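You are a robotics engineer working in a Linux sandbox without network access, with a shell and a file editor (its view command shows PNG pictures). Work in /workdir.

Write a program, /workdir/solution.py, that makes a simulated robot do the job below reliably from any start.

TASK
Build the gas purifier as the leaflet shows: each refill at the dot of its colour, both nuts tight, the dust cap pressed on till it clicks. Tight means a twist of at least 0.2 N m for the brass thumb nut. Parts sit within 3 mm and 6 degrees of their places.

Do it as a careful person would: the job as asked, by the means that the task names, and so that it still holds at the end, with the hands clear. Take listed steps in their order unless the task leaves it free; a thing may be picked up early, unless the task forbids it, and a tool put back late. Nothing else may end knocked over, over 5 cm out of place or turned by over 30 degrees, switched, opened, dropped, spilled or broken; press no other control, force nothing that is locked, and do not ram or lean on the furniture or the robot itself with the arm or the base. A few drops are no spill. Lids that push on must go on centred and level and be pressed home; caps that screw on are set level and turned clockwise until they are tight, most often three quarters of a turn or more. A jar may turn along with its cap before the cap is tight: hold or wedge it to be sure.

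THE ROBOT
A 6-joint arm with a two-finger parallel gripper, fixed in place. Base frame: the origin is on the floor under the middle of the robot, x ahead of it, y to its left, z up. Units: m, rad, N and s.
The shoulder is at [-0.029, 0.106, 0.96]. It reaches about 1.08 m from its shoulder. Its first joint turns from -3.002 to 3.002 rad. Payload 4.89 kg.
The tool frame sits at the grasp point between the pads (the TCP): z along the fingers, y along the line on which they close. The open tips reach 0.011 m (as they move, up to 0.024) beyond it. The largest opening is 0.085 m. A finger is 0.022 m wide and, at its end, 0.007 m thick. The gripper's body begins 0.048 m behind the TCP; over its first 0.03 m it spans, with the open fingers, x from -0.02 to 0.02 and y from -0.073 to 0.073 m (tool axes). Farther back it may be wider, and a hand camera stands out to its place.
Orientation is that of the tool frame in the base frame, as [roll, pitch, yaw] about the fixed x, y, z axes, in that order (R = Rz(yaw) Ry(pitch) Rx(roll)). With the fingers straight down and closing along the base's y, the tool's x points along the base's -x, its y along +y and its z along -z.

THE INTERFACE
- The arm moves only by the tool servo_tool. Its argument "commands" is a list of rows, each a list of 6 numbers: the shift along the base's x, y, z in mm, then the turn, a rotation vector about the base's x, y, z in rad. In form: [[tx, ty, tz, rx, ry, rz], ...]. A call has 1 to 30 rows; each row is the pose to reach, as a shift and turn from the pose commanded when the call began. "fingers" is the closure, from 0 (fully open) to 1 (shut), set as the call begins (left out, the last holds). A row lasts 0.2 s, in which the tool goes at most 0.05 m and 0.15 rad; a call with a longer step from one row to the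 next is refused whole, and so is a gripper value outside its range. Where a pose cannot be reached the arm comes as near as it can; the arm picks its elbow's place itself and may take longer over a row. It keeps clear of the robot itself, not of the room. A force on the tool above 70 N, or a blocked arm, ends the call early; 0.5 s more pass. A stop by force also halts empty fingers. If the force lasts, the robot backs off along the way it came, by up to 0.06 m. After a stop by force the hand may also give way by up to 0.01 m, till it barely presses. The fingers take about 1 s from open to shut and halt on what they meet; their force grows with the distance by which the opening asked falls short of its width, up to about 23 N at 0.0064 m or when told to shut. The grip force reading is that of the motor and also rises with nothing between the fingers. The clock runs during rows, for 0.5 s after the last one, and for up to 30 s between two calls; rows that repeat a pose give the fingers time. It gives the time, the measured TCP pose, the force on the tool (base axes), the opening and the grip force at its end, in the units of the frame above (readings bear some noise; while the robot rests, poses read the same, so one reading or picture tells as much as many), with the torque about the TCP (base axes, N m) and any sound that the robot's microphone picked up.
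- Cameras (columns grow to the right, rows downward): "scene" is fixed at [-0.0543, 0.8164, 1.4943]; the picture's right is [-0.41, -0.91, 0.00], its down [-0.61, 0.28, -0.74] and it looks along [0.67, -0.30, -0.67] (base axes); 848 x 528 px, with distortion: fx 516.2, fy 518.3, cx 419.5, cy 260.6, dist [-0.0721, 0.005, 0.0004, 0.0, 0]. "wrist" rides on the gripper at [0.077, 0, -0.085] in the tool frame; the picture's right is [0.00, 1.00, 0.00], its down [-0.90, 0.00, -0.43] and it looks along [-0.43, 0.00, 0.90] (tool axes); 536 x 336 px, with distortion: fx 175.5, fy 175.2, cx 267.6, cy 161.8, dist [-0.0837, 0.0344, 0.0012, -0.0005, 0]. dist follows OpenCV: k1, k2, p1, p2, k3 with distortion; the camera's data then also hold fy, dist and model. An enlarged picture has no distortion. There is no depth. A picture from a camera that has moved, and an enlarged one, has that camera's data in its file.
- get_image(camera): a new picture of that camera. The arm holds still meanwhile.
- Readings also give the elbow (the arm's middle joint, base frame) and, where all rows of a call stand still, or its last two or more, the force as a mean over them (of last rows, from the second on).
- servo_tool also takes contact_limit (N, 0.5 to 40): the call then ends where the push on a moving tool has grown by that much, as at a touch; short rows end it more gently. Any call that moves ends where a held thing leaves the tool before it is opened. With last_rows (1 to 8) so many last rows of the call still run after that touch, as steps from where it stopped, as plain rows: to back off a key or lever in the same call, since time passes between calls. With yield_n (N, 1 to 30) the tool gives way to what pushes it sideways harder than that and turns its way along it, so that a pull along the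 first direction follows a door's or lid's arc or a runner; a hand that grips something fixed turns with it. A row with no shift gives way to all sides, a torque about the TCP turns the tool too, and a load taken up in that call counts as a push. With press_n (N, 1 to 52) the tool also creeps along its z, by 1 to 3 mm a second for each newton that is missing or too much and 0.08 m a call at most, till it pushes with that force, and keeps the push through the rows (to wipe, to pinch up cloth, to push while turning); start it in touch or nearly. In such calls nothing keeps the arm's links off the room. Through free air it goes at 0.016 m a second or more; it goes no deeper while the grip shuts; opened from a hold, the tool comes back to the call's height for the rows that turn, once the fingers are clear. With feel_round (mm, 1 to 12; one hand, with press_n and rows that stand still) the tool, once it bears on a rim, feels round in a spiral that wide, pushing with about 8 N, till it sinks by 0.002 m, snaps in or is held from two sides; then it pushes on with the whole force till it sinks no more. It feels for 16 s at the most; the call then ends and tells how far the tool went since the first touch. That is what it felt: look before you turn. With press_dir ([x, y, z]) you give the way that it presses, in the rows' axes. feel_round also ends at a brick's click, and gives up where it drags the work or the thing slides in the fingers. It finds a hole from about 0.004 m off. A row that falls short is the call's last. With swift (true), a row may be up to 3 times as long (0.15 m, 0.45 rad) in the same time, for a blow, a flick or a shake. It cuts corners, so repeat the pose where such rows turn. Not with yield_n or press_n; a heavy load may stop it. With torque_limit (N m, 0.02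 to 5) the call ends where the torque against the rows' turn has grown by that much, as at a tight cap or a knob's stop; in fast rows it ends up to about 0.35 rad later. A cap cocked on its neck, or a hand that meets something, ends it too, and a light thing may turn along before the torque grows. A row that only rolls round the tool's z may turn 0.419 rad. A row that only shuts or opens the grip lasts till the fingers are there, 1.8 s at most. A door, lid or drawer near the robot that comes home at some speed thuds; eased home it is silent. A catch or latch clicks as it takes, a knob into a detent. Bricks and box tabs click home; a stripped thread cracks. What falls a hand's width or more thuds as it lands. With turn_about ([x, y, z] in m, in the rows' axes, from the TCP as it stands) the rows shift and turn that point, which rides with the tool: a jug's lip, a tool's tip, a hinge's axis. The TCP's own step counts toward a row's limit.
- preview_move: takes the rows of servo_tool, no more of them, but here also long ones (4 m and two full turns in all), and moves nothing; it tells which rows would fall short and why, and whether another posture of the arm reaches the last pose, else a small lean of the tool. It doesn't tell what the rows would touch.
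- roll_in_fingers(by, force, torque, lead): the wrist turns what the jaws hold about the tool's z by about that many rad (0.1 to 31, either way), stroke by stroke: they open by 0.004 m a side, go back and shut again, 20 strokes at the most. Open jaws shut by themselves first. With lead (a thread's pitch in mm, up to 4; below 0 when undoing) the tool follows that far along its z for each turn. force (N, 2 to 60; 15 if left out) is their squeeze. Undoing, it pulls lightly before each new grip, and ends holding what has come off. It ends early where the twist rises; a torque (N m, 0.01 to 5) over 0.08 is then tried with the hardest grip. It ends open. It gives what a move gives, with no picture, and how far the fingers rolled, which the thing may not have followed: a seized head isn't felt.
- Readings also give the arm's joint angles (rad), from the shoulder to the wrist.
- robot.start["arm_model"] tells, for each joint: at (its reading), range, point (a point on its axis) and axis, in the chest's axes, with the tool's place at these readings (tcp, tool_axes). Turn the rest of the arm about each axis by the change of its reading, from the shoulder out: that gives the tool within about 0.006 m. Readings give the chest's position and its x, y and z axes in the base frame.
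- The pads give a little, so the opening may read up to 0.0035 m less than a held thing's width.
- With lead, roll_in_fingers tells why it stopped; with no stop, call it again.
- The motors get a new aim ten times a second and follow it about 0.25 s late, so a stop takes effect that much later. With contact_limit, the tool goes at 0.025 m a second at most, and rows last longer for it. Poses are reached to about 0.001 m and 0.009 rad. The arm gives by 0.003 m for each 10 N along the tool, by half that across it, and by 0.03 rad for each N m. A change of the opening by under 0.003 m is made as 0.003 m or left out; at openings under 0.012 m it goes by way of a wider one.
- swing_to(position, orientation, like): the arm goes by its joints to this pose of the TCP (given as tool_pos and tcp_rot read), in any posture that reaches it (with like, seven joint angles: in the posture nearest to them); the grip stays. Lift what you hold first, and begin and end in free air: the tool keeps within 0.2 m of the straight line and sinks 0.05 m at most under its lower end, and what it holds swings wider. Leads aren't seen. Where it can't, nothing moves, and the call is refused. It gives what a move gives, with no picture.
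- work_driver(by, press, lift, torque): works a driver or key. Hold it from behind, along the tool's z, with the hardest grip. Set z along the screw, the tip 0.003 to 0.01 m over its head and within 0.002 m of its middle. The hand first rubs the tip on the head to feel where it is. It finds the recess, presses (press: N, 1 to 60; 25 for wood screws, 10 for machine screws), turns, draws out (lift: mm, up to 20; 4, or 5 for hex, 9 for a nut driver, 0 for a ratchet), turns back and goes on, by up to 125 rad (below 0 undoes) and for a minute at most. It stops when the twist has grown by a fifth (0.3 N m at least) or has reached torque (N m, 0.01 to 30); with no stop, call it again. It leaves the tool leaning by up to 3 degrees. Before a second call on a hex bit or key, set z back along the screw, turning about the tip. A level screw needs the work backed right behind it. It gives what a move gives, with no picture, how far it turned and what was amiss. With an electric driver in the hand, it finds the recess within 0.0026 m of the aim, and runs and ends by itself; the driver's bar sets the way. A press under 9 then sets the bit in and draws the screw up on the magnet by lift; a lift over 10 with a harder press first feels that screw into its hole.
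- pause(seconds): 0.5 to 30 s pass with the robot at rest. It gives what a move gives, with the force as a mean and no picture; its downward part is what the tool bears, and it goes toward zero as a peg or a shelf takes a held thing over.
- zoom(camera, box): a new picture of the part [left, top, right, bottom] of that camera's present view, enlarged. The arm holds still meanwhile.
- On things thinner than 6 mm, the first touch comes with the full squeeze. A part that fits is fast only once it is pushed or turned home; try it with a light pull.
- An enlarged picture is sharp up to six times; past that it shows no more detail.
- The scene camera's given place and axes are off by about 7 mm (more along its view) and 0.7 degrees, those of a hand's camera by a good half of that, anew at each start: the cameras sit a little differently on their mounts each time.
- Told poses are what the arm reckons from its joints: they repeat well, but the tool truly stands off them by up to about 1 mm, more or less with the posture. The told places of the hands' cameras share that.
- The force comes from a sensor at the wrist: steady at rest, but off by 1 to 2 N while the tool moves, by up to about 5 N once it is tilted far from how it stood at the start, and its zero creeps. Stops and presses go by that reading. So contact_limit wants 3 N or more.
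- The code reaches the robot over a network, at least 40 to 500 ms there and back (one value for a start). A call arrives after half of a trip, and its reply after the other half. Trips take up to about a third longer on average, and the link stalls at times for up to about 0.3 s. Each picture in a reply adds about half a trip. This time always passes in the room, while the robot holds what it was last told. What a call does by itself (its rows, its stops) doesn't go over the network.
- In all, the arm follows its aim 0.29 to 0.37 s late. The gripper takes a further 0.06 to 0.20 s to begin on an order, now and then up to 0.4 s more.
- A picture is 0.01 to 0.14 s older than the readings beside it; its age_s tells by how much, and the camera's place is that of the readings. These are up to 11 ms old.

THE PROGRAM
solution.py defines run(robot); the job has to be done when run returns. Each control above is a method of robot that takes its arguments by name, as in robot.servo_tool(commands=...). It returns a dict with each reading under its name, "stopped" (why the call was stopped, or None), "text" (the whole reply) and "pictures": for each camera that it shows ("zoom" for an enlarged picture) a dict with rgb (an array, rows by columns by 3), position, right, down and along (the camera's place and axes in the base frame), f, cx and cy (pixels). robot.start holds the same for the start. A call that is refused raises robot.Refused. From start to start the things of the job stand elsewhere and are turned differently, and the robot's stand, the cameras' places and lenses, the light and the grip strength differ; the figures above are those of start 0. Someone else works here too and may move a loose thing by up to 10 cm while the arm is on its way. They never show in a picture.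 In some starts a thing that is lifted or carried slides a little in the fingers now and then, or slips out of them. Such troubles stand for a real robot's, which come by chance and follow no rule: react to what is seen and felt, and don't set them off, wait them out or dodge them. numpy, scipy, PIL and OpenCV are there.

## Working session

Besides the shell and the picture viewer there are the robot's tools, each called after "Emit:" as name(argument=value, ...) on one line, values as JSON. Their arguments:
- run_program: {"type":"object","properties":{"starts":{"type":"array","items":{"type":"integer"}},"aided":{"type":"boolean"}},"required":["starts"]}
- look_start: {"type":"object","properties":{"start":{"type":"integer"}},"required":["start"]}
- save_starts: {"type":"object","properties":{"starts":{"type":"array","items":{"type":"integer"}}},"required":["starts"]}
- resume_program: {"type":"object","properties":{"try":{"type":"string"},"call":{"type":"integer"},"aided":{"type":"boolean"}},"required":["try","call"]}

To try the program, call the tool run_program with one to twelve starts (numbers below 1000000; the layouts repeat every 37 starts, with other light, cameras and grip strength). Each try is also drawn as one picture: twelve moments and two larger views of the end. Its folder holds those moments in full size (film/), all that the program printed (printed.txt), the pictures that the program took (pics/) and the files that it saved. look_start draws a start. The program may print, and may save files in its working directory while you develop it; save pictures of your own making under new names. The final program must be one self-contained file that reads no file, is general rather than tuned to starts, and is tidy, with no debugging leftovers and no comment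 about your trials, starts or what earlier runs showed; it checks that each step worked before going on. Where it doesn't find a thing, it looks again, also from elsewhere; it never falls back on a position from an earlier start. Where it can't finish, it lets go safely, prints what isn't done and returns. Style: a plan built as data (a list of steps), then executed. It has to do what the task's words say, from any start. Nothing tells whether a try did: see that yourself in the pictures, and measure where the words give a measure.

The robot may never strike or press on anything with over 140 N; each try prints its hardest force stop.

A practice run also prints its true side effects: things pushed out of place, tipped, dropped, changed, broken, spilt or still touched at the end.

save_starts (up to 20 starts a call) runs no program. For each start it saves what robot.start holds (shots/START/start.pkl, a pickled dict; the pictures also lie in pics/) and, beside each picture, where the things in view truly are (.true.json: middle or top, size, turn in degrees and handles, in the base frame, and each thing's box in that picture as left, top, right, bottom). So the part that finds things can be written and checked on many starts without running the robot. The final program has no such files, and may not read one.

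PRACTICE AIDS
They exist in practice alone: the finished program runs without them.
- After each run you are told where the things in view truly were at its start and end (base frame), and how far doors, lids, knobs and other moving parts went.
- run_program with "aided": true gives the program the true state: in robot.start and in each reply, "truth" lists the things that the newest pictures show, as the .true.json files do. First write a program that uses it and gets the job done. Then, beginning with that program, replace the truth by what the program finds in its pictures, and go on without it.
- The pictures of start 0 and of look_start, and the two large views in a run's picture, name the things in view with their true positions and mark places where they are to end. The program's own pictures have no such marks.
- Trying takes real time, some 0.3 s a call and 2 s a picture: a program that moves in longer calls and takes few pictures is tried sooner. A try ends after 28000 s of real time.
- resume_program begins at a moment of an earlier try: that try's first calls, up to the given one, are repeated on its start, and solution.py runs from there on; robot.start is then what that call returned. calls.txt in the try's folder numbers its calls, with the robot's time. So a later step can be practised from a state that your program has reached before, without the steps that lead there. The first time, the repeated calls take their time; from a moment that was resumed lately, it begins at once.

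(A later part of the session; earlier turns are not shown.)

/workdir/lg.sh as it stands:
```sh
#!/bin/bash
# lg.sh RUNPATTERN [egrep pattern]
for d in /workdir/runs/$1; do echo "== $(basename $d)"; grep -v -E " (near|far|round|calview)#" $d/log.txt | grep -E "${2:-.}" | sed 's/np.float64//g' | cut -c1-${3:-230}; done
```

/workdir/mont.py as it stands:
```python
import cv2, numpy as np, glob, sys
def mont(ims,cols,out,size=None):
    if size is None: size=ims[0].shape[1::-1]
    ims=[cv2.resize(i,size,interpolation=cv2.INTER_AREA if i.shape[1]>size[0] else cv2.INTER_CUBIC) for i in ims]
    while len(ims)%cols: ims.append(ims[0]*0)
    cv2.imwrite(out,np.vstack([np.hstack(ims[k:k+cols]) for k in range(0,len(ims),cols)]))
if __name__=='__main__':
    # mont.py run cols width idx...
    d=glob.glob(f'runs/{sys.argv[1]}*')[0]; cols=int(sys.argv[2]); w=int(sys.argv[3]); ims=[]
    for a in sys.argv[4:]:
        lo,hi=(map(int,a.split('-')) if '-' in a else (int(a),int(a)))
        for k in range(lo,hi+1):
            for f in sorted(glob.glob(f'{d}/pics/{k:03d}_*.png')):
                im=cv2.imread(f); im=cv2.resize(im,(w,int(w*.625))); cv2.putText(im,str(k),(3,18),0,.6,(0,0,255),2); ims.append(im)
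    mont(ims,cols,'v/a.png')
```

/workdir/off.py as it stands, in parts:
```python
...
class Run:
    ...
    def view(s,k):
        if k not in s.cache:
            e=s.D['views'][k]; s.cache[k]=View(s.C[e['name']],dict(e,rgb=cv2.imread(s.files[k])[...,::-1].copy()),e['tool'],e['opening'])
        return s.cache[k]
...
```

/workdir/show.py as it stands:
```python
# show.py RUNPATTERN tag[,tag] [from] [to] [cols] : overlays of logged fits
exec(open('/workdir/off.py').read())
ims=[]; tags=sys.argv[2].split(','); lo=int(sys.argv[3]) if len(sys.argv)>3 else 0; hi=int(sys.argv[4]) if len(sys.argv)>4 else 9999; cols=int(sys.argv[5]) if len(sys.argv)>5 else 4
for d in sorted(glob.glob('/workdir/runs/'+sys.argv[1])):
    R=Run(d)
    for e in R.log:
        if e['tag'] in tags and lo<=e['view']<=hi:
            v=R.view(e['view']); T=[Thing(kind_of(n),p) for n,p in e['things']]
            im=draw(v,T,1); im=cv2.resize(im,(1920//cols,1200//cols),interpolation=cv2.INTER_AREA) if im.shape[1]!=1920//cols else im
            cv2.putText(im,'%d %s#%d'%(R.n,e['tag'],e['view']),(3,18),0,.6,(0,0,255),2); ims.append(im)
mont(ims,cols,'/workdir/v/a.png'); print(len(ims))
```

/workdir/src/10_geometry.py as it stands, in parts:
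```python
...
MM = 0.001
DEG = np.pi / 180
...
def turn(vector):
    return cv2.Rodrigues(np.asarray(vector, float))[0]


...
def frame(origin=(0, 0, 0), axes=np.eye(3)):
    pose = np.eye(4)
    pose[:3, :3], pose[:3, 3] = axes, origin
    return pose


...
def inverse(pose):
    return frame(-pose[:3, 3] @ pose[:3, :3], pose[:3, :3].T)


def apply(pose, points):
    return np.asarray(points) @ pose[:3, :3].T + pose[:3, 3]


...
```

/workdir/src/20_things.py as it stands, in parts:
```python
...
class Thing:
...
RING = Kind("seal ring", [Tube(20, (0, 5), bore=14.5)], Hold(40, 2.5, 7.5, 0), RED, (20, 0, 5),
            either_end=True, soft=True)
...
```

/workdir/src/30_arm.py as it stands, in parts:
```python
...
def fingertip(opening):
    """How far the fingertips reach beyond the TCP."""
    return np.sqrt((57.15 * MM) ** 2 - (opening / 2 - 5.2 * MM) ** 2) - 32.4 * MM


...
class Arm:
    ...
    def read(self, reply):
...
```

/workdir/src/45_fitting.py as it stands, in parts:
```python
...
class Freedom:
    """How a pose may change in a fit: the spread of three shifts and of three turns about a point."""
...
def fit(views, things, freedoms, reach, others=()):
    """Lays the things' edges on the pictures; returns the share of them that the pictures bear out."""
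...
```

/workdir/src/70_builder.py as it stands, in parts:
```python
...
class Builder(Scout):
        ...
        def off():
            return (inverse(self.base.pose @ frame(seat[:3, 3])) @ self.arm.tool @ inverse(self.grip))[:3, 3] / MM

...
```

```bash
cd /workdir; ./lg.sh '031_start5' '' 200 | grep -v -E "found|base#" | cut -c1-200 | head -230
```

```text
== 031_start5
   0.0 sight#0 True
   5.9 first#1 True
  23.3 cal#2 1.00 749.89 [-3.02 1.54 -4.62] [-1.33 3.50 2.35]
  54.8 STEP 0 dust cap on the port call 42
  93.1 seek#22 dust cap 1.54 ((0.84), 0.72, True) [-0.09 -0.08 -0.60] 7.72 0.00
  93.1 carry 4.78 -10.00 -70.00
 102.0 part#24 0.98 1.00 [-0.15 0.30 0.12] 7.85
 105.2 down None [-0.05 0.17 0.25]
 106.7 grip 14.80 39.60 [0.20 0.10 0.10]
 108.3 load#25 0.87 [-0.48 -0.49 0.02] [0.42 0.50 -0.08] 14.80
 116.3 load#27 0.88 [-0.14 1.18 0.03] [-0.07 0.24 -0.04] 14.80
 118.4 entry [-0.17 -0.35 13.10]
 120.9 insert stopped in row 9:  [0.06 -0.11 2.00] [0.20 -0.50 0.80] [0.07 0.04 0.03]
 122.9 heard heard: snap
 122.9 press [-0.02 -0.10 0.32]
 126.0 check#29 0.93 0.98 [-0.60 0.72 -0.77]
 126.0 STEP 1 seal ring at the blue dot call 66
 135.6 seek#31 seal ring 1.69 ((1.0), 0.69, True) [0.13 0.29 0.73] 15.31 0.00
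 145.5 firm [-0.59 0.20 0.33] 39.50 21.80 [0.50 -0.10 0.40] 
 150.4 light 38.90 39.50 [2.70 2.50 3.10]
 155.5 light 39.10 39.50 [1.00 1.00 1.30]
 160.4 lift#34 False 6.25 0.95 39.50 [0.40 0.00 0.00] 
 171.2 light 39.10 40.10 [1.40 2.20 1.80]
 176.2 light 39.30 40.10 [3.00 2.80 3.10]
 181.2 light 39.50 39.50 [0.10 0.80 0.60]
 186.2 lift#35 False 6.25 0.95 39.50 [0.60 0.10 0.00] 
 196.6 light 39.50 39.50 [0.00 0.10 0.10]
 201.5 light 39.30 40.10 [0.10 0.00 0.00]
 206.5 light 39.10 39.50 [2.60 2.80 2.80]
 211.4 light 39.30 40.10 [1.10 0.60 0.90]
 216.5 lift#36 False 9.00 1.00 39.50 [0.10 0.40 0.50] 
 226.5 light 39.30 39.50 [0.10 0.10 0.00]
 231.4 light 39.10 39.50 [2.70 2.50 2.50]
 236.6 light 39.30 39.50 [0.70 0.30 0.60]
 241.5 lift#37 False 10.00 1.00 39.50 [0.70 0.10 0.00] 
 252.0 light 39.30 39.50 [0.80 1.10 0.30]
 256.9 lift#38 False 9.00 1.00 39.50 [0.50 0.50 0.60] 
 267.2 light 39.30 39.50 [0.10 0.10 0.00]
 272.2 light 39.10 39.50 [0.20 0.00 0.00]
 277.1 light 38.90 39.50 [2.20 2.70 2.30]
 282.1 light 39.10 39.50 [1.20 0.70 0.70]
 287.1 lift#39 False 6.50 1.00 39.10 [0.40 1.10 0.60] 
 297.3 light 39.10 39.10 [0.10 0.60 0.00]
 302.3 light 38.90 39.10 [0.00 0.00 0.00]
 307.4 light 38.70 39.10 [2.70 2.50 2.30]
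 312.3 light 38.90 39.10 [0.70 1.10 0.80]
 317.2 lift#40 False 12.50 1.00 39.10 [1.10 0.80 0.80] 
 319.6 TROUBLE not lifted
 321.9 STEP 2 seal ring at the green dot call 217
 328.5 seek#42 seal ring 1.64 ((1.0), 0.64, True) [0.52 0.81 -0.55] 14.67 0.00
 336.4 firm [0.31 0.28 -0.09] 39.50 24.20 [0.00 0.10 0.30] 
 341.3 light 38.90 39.50 [3.10 2.90 3.30]
 346.5 light 39.10 39.50 [1.10 0.50 0.80]
 351.4 lift#45 False 9.00 1.00 39.50 [0.10 0.40 0.40] 
 361.5 light 39.10 40.10 [1.10 0.80 0.80]
 366.5 lift#46 False 7.25 0.95 39.50 [1.00 0.60 0.90] 
 376.7 light 39.10 40.10 [0.30 0.30 0.70]
 381.7 lift#47 False 6.75 0.98 40.10 [0.60 0.20 0.20] 
 391.7 light 39.10 39.50 [3.20 2.90 2.50]
 396.7 light 39.30 39.50 [0.70 0.90 0.40]
 401.6 lift#48 False 10.75 1.00 39.50 [0.60 0.00 0.00] 
 411.6 light 39.30 40.10 [0.80 1.30 0.80]
 416.6 lift#49 False 11.25 1.00 39.50 [0.90 0.00 0.10] 
 426.8 light 39.30 39.50 [0.40 0.80 0.90]
 431.8 lift#50 False 9.50 1.00 39.50 [0.50 0.40 0.30] 
 442.3 light 39.30 39.50 [0.10 0.50 0.30]
 447.2 light 39.10 39.50 [0.20 0.10 0.00]
 452.2 light 38.90 39.50 [3.00 2.60 2.60]
 457.4 light 39.10 39.50 [0.50 0.70 0.80]
 462.3 lift#51 False 11.25 1.00 39.50 [0.60 0.00 0.10] 
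 464.9 TROUBLE not lifted
 467.3 STEP 3 seal ring at the black dot call 332
 473.4 seek#53 seal ring 1.64 ((1.0), 0.64, True) [0.06 0.26 0.42] 15.00 0.00
 481.5 firm [-0.18 -0.16 -0.13] 38.40 18.20 [0.00 0.00 0.70] 
 486.4 light 37.80 38.40 [1.80 2.50 1.80]
 491.4 light 38.00 38.40 [0.50 0.90 0.40]
 496.3 lift#56 False 3.75 0.75 38.40 [0.40 0.40 0.10] 
 506.8 light 38.00 38.80 [0.30 0.40 0.60]
 511.7 lift#57 False 6.25 0.95 38.80 [0.40 0.30 0.20] 
 522.0 light 38.00 38.40 [0.00 0.10 0.10]
 527.0 light 37.80 38.40 [2.80 2.60 3.20]
 532.0 light 38.00 38.40 [0.80 0.50 0.80]
 536.9 lift#58 False 7.00 0.95 38.40 [0.40 0.10 0.30] 
 547.4 light 38.00 38.40 [0.80 0.20 0.10]
 552.5 light 37.80 38.40 [2.30 2.90 2.70]
 557.7 light 38.00 38.40 [0.60 0.40 0.50]
 562.7 lift#59 False 7.50 0.95 38.40 [0.50 0.40 0.40] 
 573.1 light 38.00 38.80 [0.20 0.40 1.00]
 578.1 lift#60 False 7.25 0.95 38.80 [0.20 0.20 0.40] 
 588.4 light 38.00 38.40 [0.00 0.10 0.10]
 593.5 light 37.80 38.40 [2.40 2.50 2.60]
 598.5 light 38.00 38.40 [1.40 0.60 1.00]
 603.4 lift#61 False 7.50 0.95 38.40 [0.10 0.70 0.50] 
 613.8 light 38.00 38.80 [0.60 0.30 0.90]
 618.7 lift#62 False 6.00 0.92 38.80 [0.40 0.80 0.40] 
 621.3 TROUBLE not lifted
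 623.6 STEP 4 frit at the blue dot call 455
 630.5 seek#64 frit 1.46 ((0.95), 0.51, True) [0.04 0.81 -0.74] 11.51 0.00
 630.5 carry 1.21 5.00 -140.00
 637.5 part#66 0.58 0.94 [-0.35 -0.25 0.04] 11.55
 640.6 down None [0.51 0.02 0.75]
 642.2 grip 24.30 39.80 [0.20 0.50 0.30]
 643.8 load#67 0.64 [-0.99 -0.19 -0.07] [-0.66 -5.14 -0.06] 24.30
 649.2 load#69 0.61 [0.23 0.29 -0.16] [-1.59 -11.18 -0.19] 24.30
 651.2 entry [-0.63 0.18 24.34]
 654.9 insert stopped in row 15: [0.01 0.30 -0.96] [0.00 -0.50 1.10] [0.08 -0.02 0.01]
 654.9 load#71 0.72 [0.21 -0.24 -0.04] [0.24 -10.76 0.06] 24.30
 658.1 check#72 0.69 0.81 [-0.18 -0.86 1.35]
 658.1 STEP 5 frit at the green dot call 479
 665.8 seek#74 frit 1.49 ((0.95), 0.54, True) [0.49 0.65 -0.54] 11.91 0.00
 665.8 carry 0.81 0.00 -130.00
 671.1 part#76 0.64 0.88 [-0.63 0.21 0.06] 11.97
 674.0 down None [0.44 0.12 -0.80]
 675.6 grip 24.90 40.20 [0.30 0.10 0.60]
 677.2 load#77 0.69 [0.23 -0.36 -0.13] [-0.26 -15.47 0.02] 24.90
 684.2 load#79 0.70 [-0.02 0.16 -0.19] [-0.19 -15.49 -0.01] 24.90
 686.3 entry [-0.32 0.32 23.33]
 690.0 insert stopped in row 15: [-0.09 -0.24 -0.16] [0.20 -0.20 0.90] [0.02 0.00 0.01]
 690.0 load#81 0.72 [-0.24 -0.20 -0.14] [-0.01 -6.88 0.00] 24.90
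 693.1 check#82 0.83 0.77 [-0.61 -1.36 2.41]
 693.1 STEP 6 frit at the black dot call 503
 701.2 seek#84 frit 1.50 ((0.93), 0.57, True) [0.31 0.38 -1.20] 11.11 0.00
 701.2 carry 2.48 5.00 -30.00
 706.4 part#86 0.60 0.87 [-0.06 0.54 0.05] 11.16
 709.5 down None [0.51 -0.90 -0.14]
 710.9 grip 24.90 39.90 [0.00 0.10 0.40]
 712.4 load#87 0.63 [-0.38 0.96 -0.06] [-0.73 -3.39 -0.06] 24.90
 717.8 load#89 0.75 [-0.15 0.18 0.02] [0.11 -2.79 0.01] 24.90
 719.9 entry [0.06 -0.04 23.61]
 723.6 insert None [-0.16 -0.02 -1.99] [-0.20 -0.30 2.70] [0.00 0.02 0.01]
 723.6 load#91 0.73 [0.11 0.23 -0.08] [0.41 -2.61 0.03] 24.90
 726.8 check#92 0.84 0.72 [1.05 -0.85 2.58]
 726.8 STEP 7 blue refill at its dot call 527
 734.4 seek#94 blue refill 1.62 ((0.98), 0.66, True) [0.03 1.12 -2.32] 5.46 0.00
 734.4 carry 0.79 5.00 -140.00
 738.4 part#96 0.88 1.00 [-0.08 -0.25 0.25] 5.70
 742.1 down None [0.52 -0.53 -0.07]
 743.5 grip 23.90 40.00 [0.20 -0.10 0.60]
 745.1 load#97 0.72 [-1.25 -0.39 -0.01] [-2.78 -6.74 -0.19] 23.90
 750.6 load#99 0.88 [0.19 -0.65 0.33] [-2.35 3.30 -0.08] 23.60
 752.7 entry [-0.89 -0.12 14.90]
 755.5 insert stopped in row 10: [0.60 0.21 -1.69] [0.50 -0.20 0.30] [0.03 0.05 0.02]
 755.5 load#101 0.88 [-0.43 0.03 0.16] [-0.73 -0.52 -0.07] 23.60
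 758.6 check#102 0.90 1.00 [0.68 0.57 -2.09]
 758.6 STEP 8 green refill at its dot call 551
 765.7 seek#104 green refill 1.49 ((0.99), 0.52, True) [0.29 -0.78 0.88] 5.38 0.00
 765.7 carry 5.79 -15.00 -90.00
 769.5 part#106 0.79 0.96 [-0.48 0.70 -0.23] 5.15
 773.3 down None [0.29 0.07 -0.60]
 774.6 grip 23.90 40.40 [0.00 -0.40 0.90]
 776.2 load#107 0.83 [-0.94 0.03 -0.08] [5.85 2.39 -1.56] 23.90
 782.4 load#109 0.86 [0.93 -0.44 0.07] [6.69 -4.47 -1.83] 23.90
 784.5 entry [0.08 0.17 15.22]
 787.6 insert stopped in row 11: [-0.38 1.00 -1.95] [0.60 0.10 1.00] [0.09 0.03 0.05]
 787.6 load#111 0.89 [-0.35 -0.23 -0.06] [0.12 -0.24 -0.05] 23.90
 791.0 check#112 0.96 0.95 [-0.39 1.35 -2.29]
 791.0 STEP 9 black refill at its dot call 575
 797.8 seek#114 black refill 1.10 ((0.63), 0.52, True) [-0.37 1.33 11.25] 5.04 0.00
 797.8 carry 1.91 -5.00 -140.00
 805.1 part#116 0.72 0.52 [0.08 -0.12 -0.10] 4.94
 808.8 down None [-0.04 -0.03 0.32]
 810.3 grip 23.90 39.60 [0.00 0.40 0.60]
 811.8 load#117 0.65 [-0.23 -0.28 -0.13] [-7.38 1.66 0.60] 23.90
 817.9 load#119 0.85 [-0.34 0.33 0.23] [-3.04 -7.35 0.27] 23.90
 820.0 entry [0.68 -0.54 15.48]
 822.2 insert stopped in row 7:  [0.64 0.76 6.77] [0.70 0.30 -0.50] [-0.09 -0.04 0.02]
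 840.1 feel [0.51 1.01 -2.14] 1, -0.0001, 1.0]]
 841.3 insert [0.65 0.68 -2.14] [-0.10 -0.40 1.20] [0.00 0.00 0.02]
 841.3 load#121 0.94 [-1.16 -0.50 0.14] [3.67 -10.45 -0.27] 23.90
 844.4 check#122 0.94 0.96 [1.72 1.28 -2.57]
 844.4 STEP 10 sleeve at the blue dot call 601
 850.6 seek#124 sleeve 1.11 ((0.62), 0.48, True) [-0.06 0.40 0.32] 5.90 0.00
 850.6 carry 1.54 0.00 -140.00
 856.5 part#126 0.61 0.63 [0.11 0.02 0.29] 6.19
 860.2 down None [0.08 -0.53 0.87]
 861.6 grip 35.20 39.70 [0.40 -0.10 0.70]
 863.2 load#127 0.51 [-0.24 -0.22 -0.14] [-6.09 1.24 0.02] 35.20
 870.2 load#129 0.56 [0.14 0.16 -0.03] [-4.91 0.57 0.03] 35.20
 872.4 entry [-0.40 0.51 93.06]
 884.0 insert None [0.01 0.56 -3.34] [0.40 -0.30 -0.50] [0.03 0.02 0.04]
 884.0 load#131 0.60 [-0.14 -0.49 0.13] [2.38 2.22 -0.01] 35.20
 887.1 check#132 0.53 0.13 [-0.79 -0.81 -0.95]
 887.1 STEP 11 sleeve at the green dot call 626
 894.6 seek#134 sleeve 1.01 ((0.57), 0.41, True) [-0.90 0.04 -2.50] -1.51 0.00
 894.6 carry 1.55 0.00 -50.00
 899.3 part#136 0.51 0.59 [0.81 0.82 -0.33] -1.84
 903.1 down None [0.37 -0.08 -0.45]
 904.6 grip 35.50 39.80 [0.30 -0.20 0.30]
 906.2 load#137 0.37 [0.28 0.67 0.01] [-11.50 -0.19 0.03] 35.20
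 912.5 load#139 0.31 [-1.92 0.59 0.22] [1.75 -14.50 0.03] 35.20
 914.6 entry [0.68 0.38 93.02]
 925.4 insert stopped in row 17: [-0.11 -0.04 6.82] [1.10 0.00 0.30] [0.06 -0.01 0.02]
 943.0 feel [0.69 0.33 6.83] 1, -0.0001, 1.0]]
 944.2 insert [0.64 -0.06 6.93] [-1.10 1.20 0.80] [0.19 0.22 0.02]
 944.2 load#141 0.40 [0.28 -0.11 -0.11] [1.77 3.46 0.01] 34.80
 947.6 check#142 0.52 0.23 [0.64 -0.02 -0.73]
 947.6 STEP 12 sleeve at the black dot call 653
 954.6 seek#144 sleeve 1.07 ((0.59), 0.46, True) [-1.81 1.64 -2.26] -1.54 0.00
 954.6 carry 1.55 0.00 -140.00
 959.0 part#146 0.56 0.46 [0.31 0.53 -0.40] -1.94
 962.7 down None [-0.56 -0.18 -0.15]
 964.3 grip 35.50 39.80 [0.50 -0.20 0.60]
 965.9 load#147 0.58 [-0.92 0.47 -0.14] [-6.17 -2.93 -0.02] 35.50
 970.6 load#149 0.61 [0.95 -1.00 -0.10] [2.58 4.58 0.00] 35.50
 972.6 entry [-0.11 -0.03 92.80]
 984.0 insert None [0.43 -0.02 -2.80] [0.00 0.10 -0.30] [-0.01 0.00 0.03]
 984.0 load#151 0.63 [0.35 -0.20 0.26] [0.84 -0.10 -0.00] 35.50
 987.2 check#152 0.57 0.12 [-0.22 -0.99 -1.60]
 987.2 STEP 13 head at the blue dot call 678
 994.5 seek#154 sleeve head 1.55 ((0.9), 0.72, True) [0.04 0.58 -0.31] 8.33 0.00
 994.5 carry 0.62 0.00 -140.00
 998.6 part#156 0.96 0.81 [0.10 -0.13 -0.18] 8.15
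1001.9 down None [0.47 0.08 0.53]
1004.1 grip 35.90 39.70 [2.50 0.30 1.90]
1005.7 load#157 0.97 [-0.23 -0.65 0.21] [-0.03 -9.08 0.03] 35.90
1011.0 load#159 0.78 [0.18 -0.11 0.34] [3.88 8.78 0.01] 35.90
1013.0 entry [0.18 0.31 10.78]
1015.4 insert None [0.66 0.24 -2.72] [0.10 0.00 -0.40] [-0.03 -0.01 0.03]
1015.4 load#161 0.91 [-0.27 0.25 0.03] [-0.00 17.77 -0.00] 35.90
1018.7 check#162 0.67 0.35 [-0.31 -0.19 -3.11]
1018.7 STEP 14 head at the green dot call 702
1025.4 seek#164 sleeve head 1.48 ((0.91), 0.66, True) [-0.06 0.27 -0.40] 8.22 0.00
1025.4 carry 0.50 0.00 -130.00
1029.5 part#166 0.97 0.86 [0.42 -0.04 -0.14] 8.08
1032.8 down None [0.22 0.56 -0.53]
1034.4 grip 35.20 39.50 [0.40 0.00 0.40]
1036.0 load#167 0.97 [-0.63 -0.73 0.27] [0.77 -6.86 -0.05] 35.20
1041.2 load#169 0.79 [0.10 0.66 0.15] [0.79 0.27 0.01] 35.20
1043.2 entry [0.25 0.21 11.14]
```

```bash
cd /workdir && ./lg.sh '031_start[012]' 'STEP [123] |firm|lift|over|round |touch|wiggle|TROUBLE' 130;  timeout 200 python3 show.py '031_start5' lift 0 99 6
```

```text
== 031_start0
 124.1 STEP 1 seal ring at the blue dot call 67
 142.7 firm [-0.50 -0.21 -0.93] 38.60 10.40 [0.60 0.00 0.60] 
 151.7 lift#34 False 6.25 0.75 38.20 [0.00 0.60 0.40] 
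 166.1 lift#35 False 3.75 0.75 38.60 [0.80 0.30 0.30] 
 189.6 lift#36 False 12.25 1.00 37.40 [0.00 0.00 0.00] 
 227.2 lift#37 False 11.25 1.00 37.40 [1.60 0.10 0.10] 
 241.3 lift#38 False 3.50 0.75 38.20 [0.00 0.20 0.30] 
 265.5 lift#39 False 3.50 0.75 38.20 [0.20 0.10 0.20] 
 280.0 lift#40 False 5.00 0.75 38.20 [0.00 0.00 0.00] 
 282.6 TROUBLE not lifted
 284.9 STEP 2 seal ring at the green dot call 198
 298.7 firm [-0.23 0.16 -0.09] 40.20 12.90 [1.30 0.30 0.00] 
 331.1 lift#45 False 6.75 0.95 40.20 [0.70 0.40 0.00] 
 368.3 lift#46 False 12.50 1.00 38.60 [0.10 0.00 0.10] 
 396.1 lift#47 False 12.00 1.00 38.60 [0.70 0.10 0.00] 
 432.7 lift#48 False 7.00 0.95 40.20 [0.20 0.10 0.10] 
 469.7 lift#49 False 6.75 0.95 40.20 [0.00 0.00 0.10] 
 488.4 lift#50 True 2.50 0.75 39.80 [0.10 0.70 0.50] 
 499.6 over#53 0.75 0.75 39.80 [0.00 0.50 0.30]
 503.2 round [339.37 -180.14 35.71] 39.80 20.90 [1.00 0.40 0.30] 
 509.7 wiggle [0.13 -0.55 11.35] [2.40 3.20 2.10]
 515.9 touch stopped in row 4:  [-0.26 0.82 9.31] [0.50 0.50 0.90]
 517.0 STEP 3 seal ring at the black dot call 393
 534.0 firm [-0.17 0.56 -0.34] 39.80 13.00 [1.30 0.50 0.30] 
 552.6 lift#60 False 9.00 1.00 38.60 [0.10 0.60 0.50] 
 566.5 lift#61 True 3.25 0.75 39.40 [0.70 0.80 1.00] 
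 575.6 over#64 3.25 0.75 39.40 [0.40 0.50 0.40]
 579.5 round [182.63 -47.84 35.06] 39.40 20.80 [1.70 0.10 0.50] 
 585.9 wiggle [0.37 0.21 7.49] [-1.80 1.70 1.90]
 593.2 touch stopped in row 9:  [-0.06 0.09 -0.06] [0.50 0.80 0.90]
 824.4 TROUBLE there is no free way for the arm
 836.8 TROUBLE no grip
 847.7 TROUBLE no grip
== 031_start1
 125.9 STEP 1 seal ring at the blue dot call 66
 143.4 firm [-0.50 -0.12 -0.18] 38.40 10.90 [-0.30 -0.30 0.90] 
 152.8 lift#34 False 9.00 0.89 38.40 [0.40 0.70 0.70] 
 191.8 lift#35 False 4.75 0.75 38.40 [0.00 0.00 0.20] 
 220.9 lift#36 False 9.75 1.00 38.40 [2.10 1.90 2.10] 
 260.1 lift#37 False 6.00 0.75 38.40 [0.40 0.40 0.20] 
 298.6 lift#38 False 11.25 1.00 37.60 [2.00 0.20 0.00] 
 337.5 lift#39 False 4.50 0.75 38.40 [0.00 0.30 0.20] 
 377.1 lift#40 False 9.50 1.00 38.40 [0.70 0.00 0.80] 
 379.7 TROUBLE not lifted
 382.0 STEP 2 seal ring at the green dot call 273
 395.2 firm [0.04 0.18 0.12] 40.10 13.80 [-0.10 -0.40 0.20] 
 409.3 lift#45 False 8.75 1.00 39.50 [1.10 0.80 1.10] 
 423.5 lift#46 False 8.50 1.00 39.50 [0.70 0.60 0.60] 
 447.5 lift#47 False 10.50 1.00 39.10 [1.00 0.70 1.20] 
 462.0 lift#48 False 7.75 1.00 39.50 [0.00 0.70 0.20] 
 500.8 lift#49 False 9.50 1.00 39.10 [1.10 1.00 0.60] 
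 525.6 lift#50 False 11.25 1.00 39.10 [0.80 0.80 0.90] 
 544.7 lift#51 True -0.25 0.75 39.50 [0.10 0.50 0.40] 
 554.8 over#54 0.25 0.75 39.50 [0.70 0.80 0.00]
 558.6 round [216.24 -101.12 35.82] 39.50 19.30 [-0.10 0.10 1.00] 
 565.5 wiggle [0.27 -0.78 9.76] [2.40 -0.50 2.80]
 572.2 touch stopped in row 4:  [1.04 -0.51 9.17] [0.10 -0.10 1.20]
 573.4 STEP 3 seal ring at the black dot call 428
 587.8 firm [0.11 -0.08 0.43] 39.50 12.30 [-0.10 0.30 0.10] 
 597.1 lift#61 False 10.00 1.00 39.10 [1.40 0.70 0.80] 
 611.6 lift#62 False 6.50 1.00 39.50 [0.10 0.20 0.60] 
 645.4 lift#63 False 7.25 1.00 39.50 [0.40 0.20 0.20] 
 664.8 lift#64 False 8.25 1.00 38.80 [1.00 0.70 0.30] 
 679.5 lift#65 False 5.00 0.75 39.10 [0.30 0.50 0.70] 
 694.6 lift#66 False 4.04 0.77 39.10 [0.50 0.70 0.50] 
 733.2 lift#67 False 10.25 1.00 38.80 [0.10 0.70 0.70] 
 735.8 TROUBLE not lifted
 953.1 TROUBLE no grip
1019.1 TROUBLE stopped in row 5: the held thing left the tool; the commanded pose is now the measured one
== 031_start2
 121.0 STEP 1 seal ring at the blue dot call 66
 139.2 firm [-0.84 0.08 0.38] 39.60 19.90 [1.00 -0.30 0.90] 
 154.2 lift#34 False 7.00 0.89 39.60 [1.20 0.70 0.80] 
 168.9 lift#35 False 5.75 0.95 39.60 [0.00 0.60 0.30] 
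 193.4 lift#36 False 5.50 0.95 39.60 [0.70 0.60 0.70] 
 222.8 lift#37 False 6.00 0.95 39.60 [1.10 1.40 0.20] 
 247.1 lift#38 False 7.25 1.00 39.60 [0.60 0.60 0.40] 
 281.0 lift#39 False 6.25 0.95 39.60 [0.50 0.80 1.20] 
 305.6 lift#40 False 5.00 0.95 39.60 [0.30 0.50 0.70] 
 308.1 TROUBLE not lifted
 310.5 STEP 2 seal ring at the green dot call 217
 324.9 firm [0.20 -0.33 0.08] 38.90 15.30 [0.50 -0.20 0.80] 
 344.0 lift#45 False 3.50 0.75 38.40 [0.20 0.20 0.20] 
 358.7 lift#46 False 3.75 0.75 38.40 [0.20 0.10 0.40] 
 388.4 lift#47 False 4.67 0.75 38.40 [0.30 0.30 0.50] 
 403.3 lift#48 False 0.75 0.75 38.90 [0.10 0.30 0.30] 
 428.3 lift#49 True 3.00 0.75 38.90 [1.20 0.50 0.80] 
 437.9 over#52 3.25 0.75 38.90 [0.70 0.80 0.60]
 442.5 round [331.00 -193.43 36.28] 38.90 24.10 [1.00 -0.90 0.50] 
 448.9 wiggle [0.48 -0.95 11.09] [-0.40 -2.70 1.90]
 455.4 touch stopped in row 4:  [0.08 -0.18 9.70] [0.40 -0.30 0.80]
 456.7 STEP 3 seal ring at the black dot call 332
 471.2 firm [0.47 0.21 -0.24] 39.60 19.50 [1.30 -0.40 0.70] 
 485.6 lift#59 False 5.75 0.95 39.60 [0.10 0.50 0.80] 
 510.6 lift#60 False 5.25 0.95 39.60 [0.80 0.20 0.30] 
 525.4 lift#61 False 5.25 0.95 39.60 [0.00 0.50 0.50] 
 564.0 lift#62 False 5.00 0.95 39.60 [1.10 0.40 0.40] 
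 589.1 lift#63 False 5.50 0.95 39.60 [0.40 0.60 0.80] 
 613.7 lift#64 False 5.50 0.95 39.60 [1.20 0.30 0.80] 
 628.3 lift#65 False 5.00 0.95 39.60 [0.10 0.60 0.40] 
 631.3 TROUBLE not lifted
 867.9 TROUBLE no grip
 877.7 TROUBLE no grip
21
```

View /workdir/v/a.png

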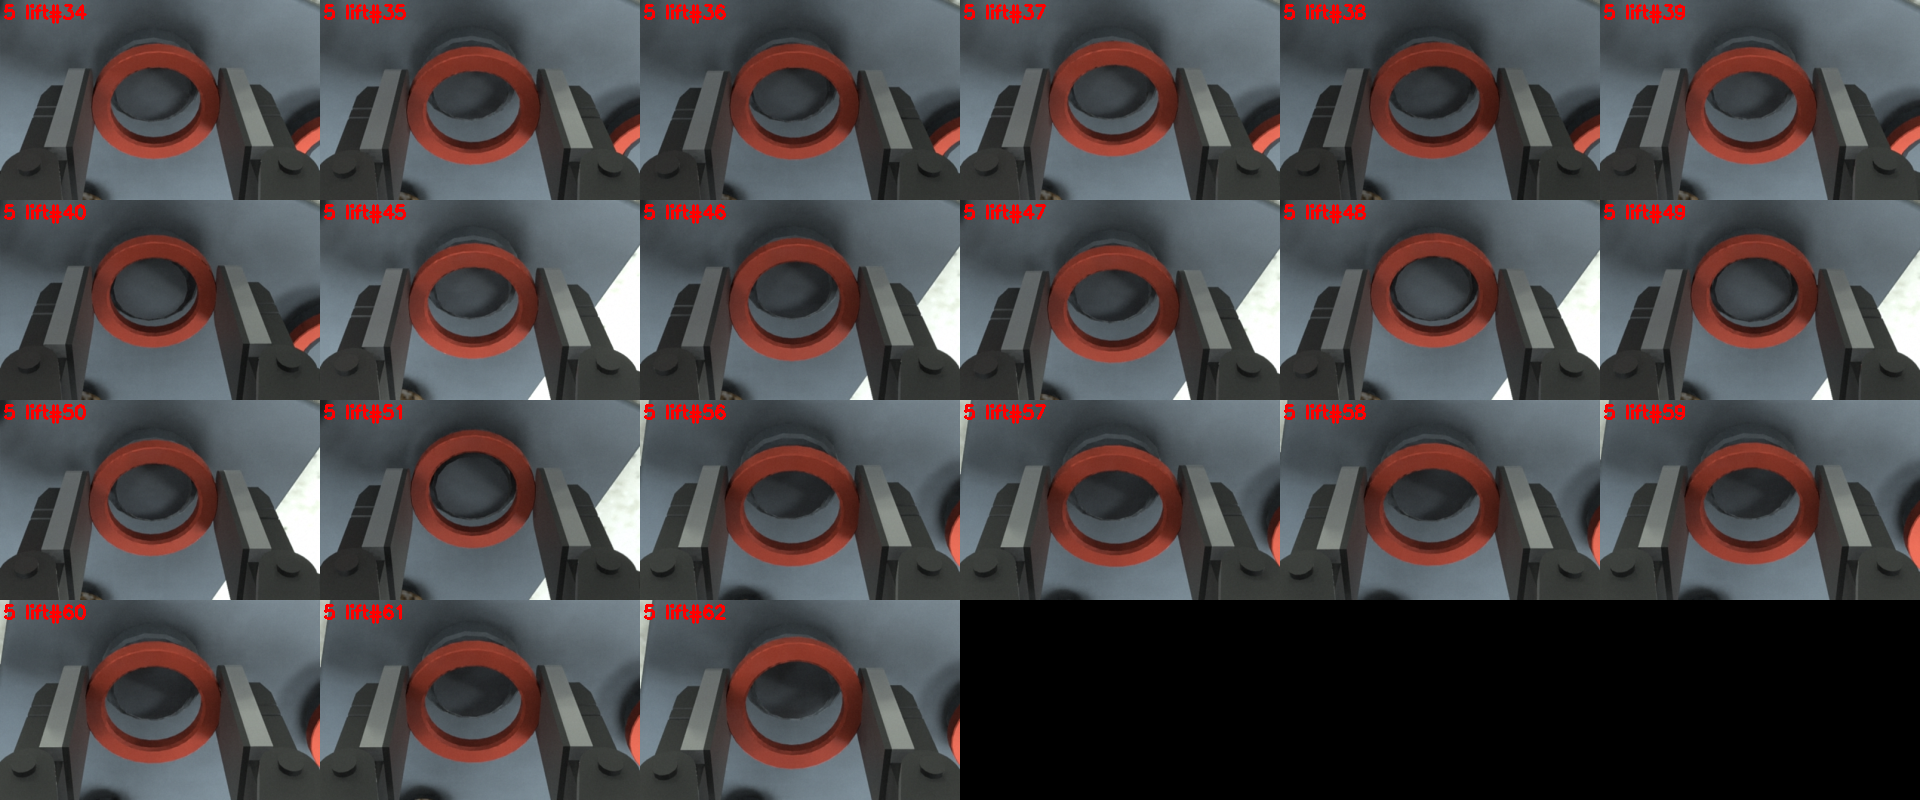

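```bash
cd /workdir && ./lg.sh '031_start[012]' 'over|round |load#[0-9]* [-0-9.]* [0-9.]* \[|insert (stopped in row [0-9]*: |None) [-0-9.]* \[|touch|wiggle' 130 | head -40; cat > v/t9.py <<'E'
exec(open('/workdir/off.py').read())
ims=[]
for R in [Run(d) for d in sorted(glob.glob('/workdir/runs/03[01]_*'))]:
    for e in R.log:
        if e['tag'] in('lift','over'):
            v=R.view(e['view']); ax=v.tool[:3,:3]; best=None
            tip=fingertip(.0395)
            for s in (0,2,4,6,8,10):
                T=Thing(RING,v.tool@frame((tip+(-5+s)*MM)*Z,turn(np.pi*X))); b=T.pose
                sh=fit([v],[T],[Freedom(T,(.002,.001,.002,.02,.05,0),T.middle,ax,ax)],.002)
                if not best or sh>best[0]: best=(sh,T,b)
            sh,T,b=best; L=inverse(v.tool)@T.pose; m=apply(L,RING.middle)
            print(R.d[-10:],e['tag'],e['view'],'share %.2f'%sh,'mid-tip',np.round((m-tip*Z)/MM,1),'tilt',np.round(L[:2,2]/DEG,1))
E
timeout 500 python3 v/t9.py
```

```text
== 031_start0
 499.6 over#53 0.75 0.75 39.80 [0.00 0.50 0.30]
 503.2 round [339.37 -180.14 35.71] 39.80 20.90 [1.00 0.40 0.30] 
 503.2 load#54 1.33 0.51 [-0.21 1.19 -1.30] [-0.26 -3.52 -0.00]
 506.6 insert stopped in row 6:  4.82 [-0.01 -0.45 11.65]
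 509.7 wiggle [0.13 -0.55 11.35] [2.40 3.20 2.10]
 510.9 insert stopped in row 3:  4.82 [0.08 -0.40 10.25]
 515.9 touch stopped in row 4:  [-0.26 0.82 9.31] [0.50 0.50 0.90]
 575.6 over#64 3.25 0.75 39.40 [0.40 0.50 0.40]
 579.5 round [182.63 -47.84 35.06] 39.40 20.80 [1.70 0.10 0.50] 
 579.5 load#65 3.25 0.36 [-0.17 0.35 -0.45] [3.13 -2.55 0.00]
 582.8 insert stopped in row 6:  2.73 [-0.05 -0.30 10.97]
 585.9 wiggle [0.37 0.21 7.49] [-1.80 1.70 1.90]
 587.2 insert stopped in row 3:  2.73 [0.73 -0.24 5.18]
 593.2 touch stopped in row 9:  [-0.06 0.09 -0.06] [0.50 0.80 0.90]
== 031_start1
 554.8 over#54 0.25 0.75 39.50 [0.70 0.80 0.00]
 558.6 round [216.24 -101.12 35.82] 39.50 19.30 [-0.10 0.10 1.00] 
 558.6 load#55 1.00 0.46 [-0.03 1.37 -1.01] [-2.21 0.26 0.00]
 562.4 insert stopped in row 6:  4.77 [0.38 -0.73 9.85]
 565.5 wiggle [0.27 -0.78 9.76] [2.40 -0.50 2.80]
 566.8 insert stopped in row 3:  4.77 [0.36 -0.76 9.55]
 572.2 touch stopped in row 4:  [1.04 -0.51 9.17] [0.10 -0.10 1.20]
== 031_start2
 437.9 over#52 3.25 0.75 38.90 [0.70 0.80 0.60]
 442.5 round [331.00 -193.43 36.28] 38.90 24.10 [1.00 -0.90 0.50] 
 442.5 load#53 3.50 0.52 [0.15 -0.07 -0.10] [-1.57 4.29 0.00]
 445.7 insert stopped in row 5:  1.38 [0.07 0.44 12.69]
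 448.9 wiggle [0.48 -0.95 11.09] [-0.40 -2.70 1.90]
 450.0 insert stopped in row 3:  1.38 [0.45 -0.94 11.20]
 455.4 touch stopped in row 4:  [0.08 -0.18 9.70] [0.40 -0.30 0.80]
030_start0 lift 25 share 0.72 mid-tip [-1.2 -0.9  0.6] tilt [ 1.6 -0.2]
030_start0 lift 26 share 0.70 mid-tip [-0.7 -0.6 -6.4] tilt [ 0.1 -0.1]
030_start0 over 29 share 0.60 mid-tip [-1.2  0.5 -6.1] tilt [-1.2  0.1]
030_start0 lift 36 share 0.69 mid-tip [-0.2 -0.5  0.4] tilt [ 2.2 -1.2]
030_start0 lift 37 share 0.71 mid-tip [-0.6 -0.9 -4.7] tilt [0.9 0.1]
030_start0 over 40 share 0.70 mid-tip [-1.6  1.2 -5. ] tilt [1.  0.2]
030_start0 lift 47 share 0.71 mid-tip [-0.6 -1.  -5.7] tilt [ 1.2 -0.5]
030_start0 over 50 share 0.69 mid-tip [-2.4  0.7 -1.8] tilt [ 1.5 -0.5]
030_start1 lift 25 share 0.72 mid-tip [-0.3  0.1 -4.9] tilt [ 1.5 -0.5]
030_start1 over 28 share 0.73 mid-tip [-1.8  1.  -0.8] tilt [1.3 0.2]
030_start1 lift 35 share 0.41 mid-tip [ 1.4 -0.2  0.3] tilt [ 1.1 -0.2]
030_start1 lift 36 share 0.67 mid-tip [-0.6 -0.2 -2.2] tilt [1.  0.6]
030_start1 over 39 share 0.10 mid-tip [-0.3 -0.6  2.7] tilt [-0.1  0.1]
030_start1 lift 45 share 0.66 mid-tip [ 0.2 -0.1 -3.3] tilt [1.4 0.1]
030_start2 lift 25 share 0.66 mid-tip [-0.8 -0.2 -4.3] tilt [ 0.5 -0.1]
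030_start2 over 28 share 0.68 mid-tip [ 0.1 -0.  -6.7] tilt [ 0.1 -0. ]
030_start2 lift 35 share 0.58 mid-tip [1.2 0.3 2.1] tilt [4.2 0.2]
030_start2 lift 36 share 0.69 mid-tip [-0.7 -0.2 -5.8] tilt [ 1.1 -0.1]
030_start2 over 39 share 0.62 mid-tip [-1.3  0.  -4.2] tilt [ 0.3 -0.1]
030_start2 lift 46 share 0.71 mid-tip [ 0.8 -0.3 -6. ] tilt [ 0.3 -0.3]
030_start2 over 49 share 0.70 mid-tip [-0.5  0.3 -4.8] tilt [ 1.9 -0.3]
030_start4 lift 25 share 0.69 mid-tip [-0.4  1.5 -1.9] tilt [ 0.1 -0.2]
030_start4 lift 30 share 0.72 mid-tip [-0.   1.3 -2.4] tilt [1.9 0.1]
030_start4 lift 35 share 0.72 mid-tip [ 0.1  1.4 -6.2] tilt [ 1.4 -0.1]
030_start4 over 38 share 0.50 mid-tip [-1.2  0.9 -7.7] tilt [-1.4 -0.2]
031_start0 lift 34 share 0.67 mid-tip [-1.8 -0.6 -4.8] tilt [0.7 0.2]
031_start0 lift 35 share 0.67 mid-tip [-1.3 -0.2 -5.9] tilt [ 0.9 -0.2]
031_start0 lift 36 share 0.74 mid-tip [ 0.1 -0.3  4.3] tilt [ 1.1 -0.2]
031_start0 lift 37 share 0.71 mid-tip [-1.6 -0.4  0.3] tilt [ 2. -0.]
031_start0 lift 38 share 0.69 mid-tip [-0.6 -0.6 -6.5] tilt [ 1.  -0.1]
031_start0 lift 39 share 0.65 mid-tip [-1.5 -0.4 -6.6] tilt [ 0.6 -0.2]
031_start0 lift 40 share 0.69 mid-tip [-0.6 -0.3 -6.5] tilt [ 1.8 -0.7]
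031_start0 lift 45 share 0.75 mid-tip [-0.5 -0.7 -6.6] tilt [ 1.7 -0.2]
031_start0 lift 46 share 0.70 mid-tip [-0.3 -0.1  4.7] tilt [ 1.5 -0.3]
031_start0 lift 47 share 0.70 mid-tip [-2.  -0.6  1.2] tilt [ 1.7 -0.4]
031_start0 lift 48 share 0.74 mid-tip [-0.9 -0.4 -6.6] tilt [ 1.8 -0.2]
031_start0 lift 49 share 0.72 mid-tip [-1.2 -0.3 -6.1] tilt [ 1.5 -0.2]
031_start0 lift 50 share 0.55 mid-tip [ 0.2 -0.2 -7.6] tilt [3.7 0. ]
031_start0 over 53 share 0.41 mid-tip [-0.4  1.1 -8.6] tilt [ 1.2 -0.4]
031_start0 lift 60 share 0.66 mid-tip [-1.1 -0.7 -3.9] tilt [ 0.7 -0.5]
031_start0 lift 61 share 0.67 mid-tip [-0.4 -0.5 -6.6] tilt [ 0.2 -0. ]
031_start0 over 64 share 0.71 mid-tip [-1.3  1.4 -5.2] tilt [0.7 0.2]
031_start1 lift 34 share 0.71 mid-tip [-0.2 -0.3 -6.1] tilt [1.5 0. ]
031_start1 lift 35 share 0.65 mid-tip [-1.6 -0.5 -6.8] tilt [0.6 0. ]
031_start1 lift 36 share 0.72 mid-tip [-1.1 -0.2 -2.8] tilt [ 1.  -0.4]
031_start1 lift 37 share 0.71 mid-tip [-0.4 -0.6 -7. ] tilt [ 1.6 -0.3]
031_start1 lift 38 share 0.71 mid-tip [-0.5 -0.4 -0.4] tilt [ 1.2 -0.6]
031_start1 lift 39 share 0.72 mid-tip [-0.4 -0.6 -6.7] tilt [ 1.5 -0.1]
031_start1 lift 40 share 0.73 mid-tip [ 0.4 -0.6 -5.5] tilt [ 0.2 -0.3]
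031_start1 lift 45 share 0.74 mid-tip [-0.1 -0.7 -4.1] tilt [1.5 0.4]
031_start1 lift 46 share 0.67 mid-tip [-0.4 -0.9 -4.4] tilt [-0.5 -1.4]
031_start1 lift 47 share 0.67 mid-tip [-1.3 -0.9 -1.8] tilt [1.1 0.6]
031_start1 lift 48 share 0.72 mid-tip [ 0.3 -0.7 -5.3] tilt [ 1.7 -1.1]
031_start1 lift 49 share 0.73 mid-tip [-0.6 -0.9 -3.8] tilt [1.7 0. ]
031_start1 lift 50 share 0.69 mid-tip [-0.3 -0.6 -1.2] tilt [ 0.8 -0.4]
031_start1 lift 51 share 0.50 mid-tip [ 0.2 -0.5 -8.5] tilt [ 0.  -0.7]
031_start1 over 54 share 0.48 mid-tip [-0.9  1.1 -6.8] tilt [ 0.3 -1.2]
031_start1 lift 61 share 0.70 mid-tip [-0.2 -0.4 -1.9] tilt [ 1.7 -0.4]
031_start1 lift 62 share 0.65 mid-tip [-0.3 -0.5 -5.2] tilt [ 0.1 -0.3]
031_start1 lift 63 share 0.70 mid-tip [-0.9 -0.6 -0.7] tilt [-5.4  0. ]
031_start1 lift 64 share 0.52 mid-tip [ 1.  -0.7 -5.7] tilt [ 1.4 -0.4]
031_start1 lift 65 share 0.57 mid-tip [ 1.3 -0.7 -8. ] tilt [ 2.1 -0.4]
031_start1 lift 66 share 0.62 mid-tip [ 0.  -0.6 -5. ] tilt [ 3.5 -0.7]
031_start1 lift 67 share 0.63 mid-tip [ 0.4 -0.5 -3.9] tilt [ 1.4 -0.8]
031_start2 lift 34 share 0.64 mid-tip [-1.6 -1.  -5.5] tilt [ 0.2 -0.2]
031_start2 lift 35 share 0.68 mid-tip [-1.1 -0.8 -5.3] tilt [ 0.5 -0.6]
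031_start2 lift 36 share 0.70 mid-tip [-0.9 -0.8 -5.7] tilt [ 1.7 -0.5]
031_start2 lift 37 share 0.67 mid-tip [-0.9 -0.7 -5.2] tilt [ 1.  -0.4]
031_start2 lift 38 share 0.67 mid-tip [-1.4 -0.9 -5.2] tilt [ 0.4 -0.2]
031_start2 lift 39 share 0.67 mid-tip [-0.8 -1.  -5.1] tilt [ 0.5 -0.4]
031_start2 lift 40 share 0.66 mid-tip [-2.  -0.9 -5.9] tilt [ 0.2 -0.2]
031_start2 lift 45 share 0.70 mid-tip [-1.  -0.5 -6.7] tilt [ 1.7 -0.2]
031_start2 lift 46 share 0.61 mid-tip [-1.7 -0.6 -5.9] tilt [ 0.4 -0.2]
031_start2 lift 47 share 0.66 mid-tip [-2.  -0.7 -5.7] tilt [ 0.7 -0.4]
031_start2 lift 48 share 0.51 mid-tip [-0.5 -0.3 -7. ] tilt [-0.8 -1. ]
031_start2 lift 49 share 0.49 mid-tip [-0.2 -0.1 -3.7] tilt [-2.2  0.2]
031_start2 over 52 share 0.43 mid-tip [ 0.  -0.2 -5.5] tilt [-2.3 -0.8]
031_start2 lift 59 share 0.68 mid-tip [-0.2 -0.6 -5.9] tilt [-0.7 -0.2]
031_start2 lift 60 share 0.65 mid-tip [-0.7 -0.6 -6. ] tilt [-0.8 -0.5]
031_start2 lift 61 share 0.67 mid-tip [-1.3 -0.7 -6.9] tilt [-0.3 -0.2]
031_start2 lift 62 share 0.61 mid-tip [-1.1 -0.6 -6. ] tilt [-0.3 -0.1]
031_start2 lift 63 share 0.66 mid-tip [-1.2 -0.3 -5.6] tilt [-1.  0.]
031_start2 lift 64 share 0.70 mid-tip [-1.1 -0.6 -6.3] tilt [-0.3 -0.4]
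031_start2 lift 65 share 0.62 mid-tip [-1.1 -0.5 -6.9] tilt [-1.9 -0.5]
031_start5 lift 34 share 0.73 mid-tip [-1.   0.6 -3.7] tilt [2.  0.3]
031_start5 lift 35 share 0.70 mid-tip [-0.   0.4 -6.7] tilt [ 1.6 -0. ]
031_start5 lift 36 share 0.70 mid-tip [-0.   0.4 -4.2] tilt [2. 0.]
031_start5 lift 37 share 0.69 mid-tip [ 0.4  0.6 -4.2] tilt [ 1.4 -0.1]
031_start5 lift 38 share 0.70 mid-tip [-0.   0.3 -4.5] tilt [1.6 0.1]
031_start5 lift 39 share 0.65 mid-tip [-0.8  0.2 -6. ] tilt [ 0.7 -0.4]
031_start5 lift 40 share 0.73 mid-tip [-0.7  0.4  0. ] tilt [2.  0.3]
031_start5 lift 45 share 0.71 mid-tip [-0.2  0.6 -4.8] tilt [ 1.7 -0.4]
031_start5 lift 46 share 0.67 mid-tip [-0.2  0.6 -3.4] tilt [4.5 0.2]
031_start5 lift 47 share 0.70 mid-tip [ 0.4  0.3 -6.4] tilt [ 1.9 -0.3]
031_start5 lift 48 share 0.71 mid-tip [ 0.8  0.5 -0.2] tilt [ 1.5 -0.3]
031_start5 lift 49 share 0.73 mid-tip [-0.3  0.5  0.3] tilt [ 1.5 -0.6]
031_start5 lift 50 share 0.69 mid-tip [-0.1  0.5 -1.2] tilt [2.  0.7]
031_start5 lift 51 share 0.69 mid-tip [-0.1  0.4  2.8] tilt [4.7 0.1]
031_start5 lift 56 share 0.65 mid-tip [-0.6  0.3 -6.6] tilt [-1.1 -0.3]
031_start5 lift 57 share 0.63 mid-tip [-1.   0.  -5.6] tilt [ 0.5 -0.7]
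031_start5 lift 58 share 0.61 mid-tip [-0.8 -0.1 -4.9] tilt [0.5 0. ]
031_start5 lift 59 share 0.59 mid-tip [ 0.   0.1 -6.4] tilt [-0.1 -0.3]
031_start5 lift 60 share 0.61 mid-tip [ 0.1 -0.  -6.4] tilt [ 0.1 -0. ]
031_start5 lift 61 share 0.64 mid-tip [ 0.1  0.2 -5.2] tilt [ 0.9 -0.2]
031_start5 lift 62 share 0.56 mid-tip [ 0.9 -0.  -3.3] tilt [1.9 0.7]
```

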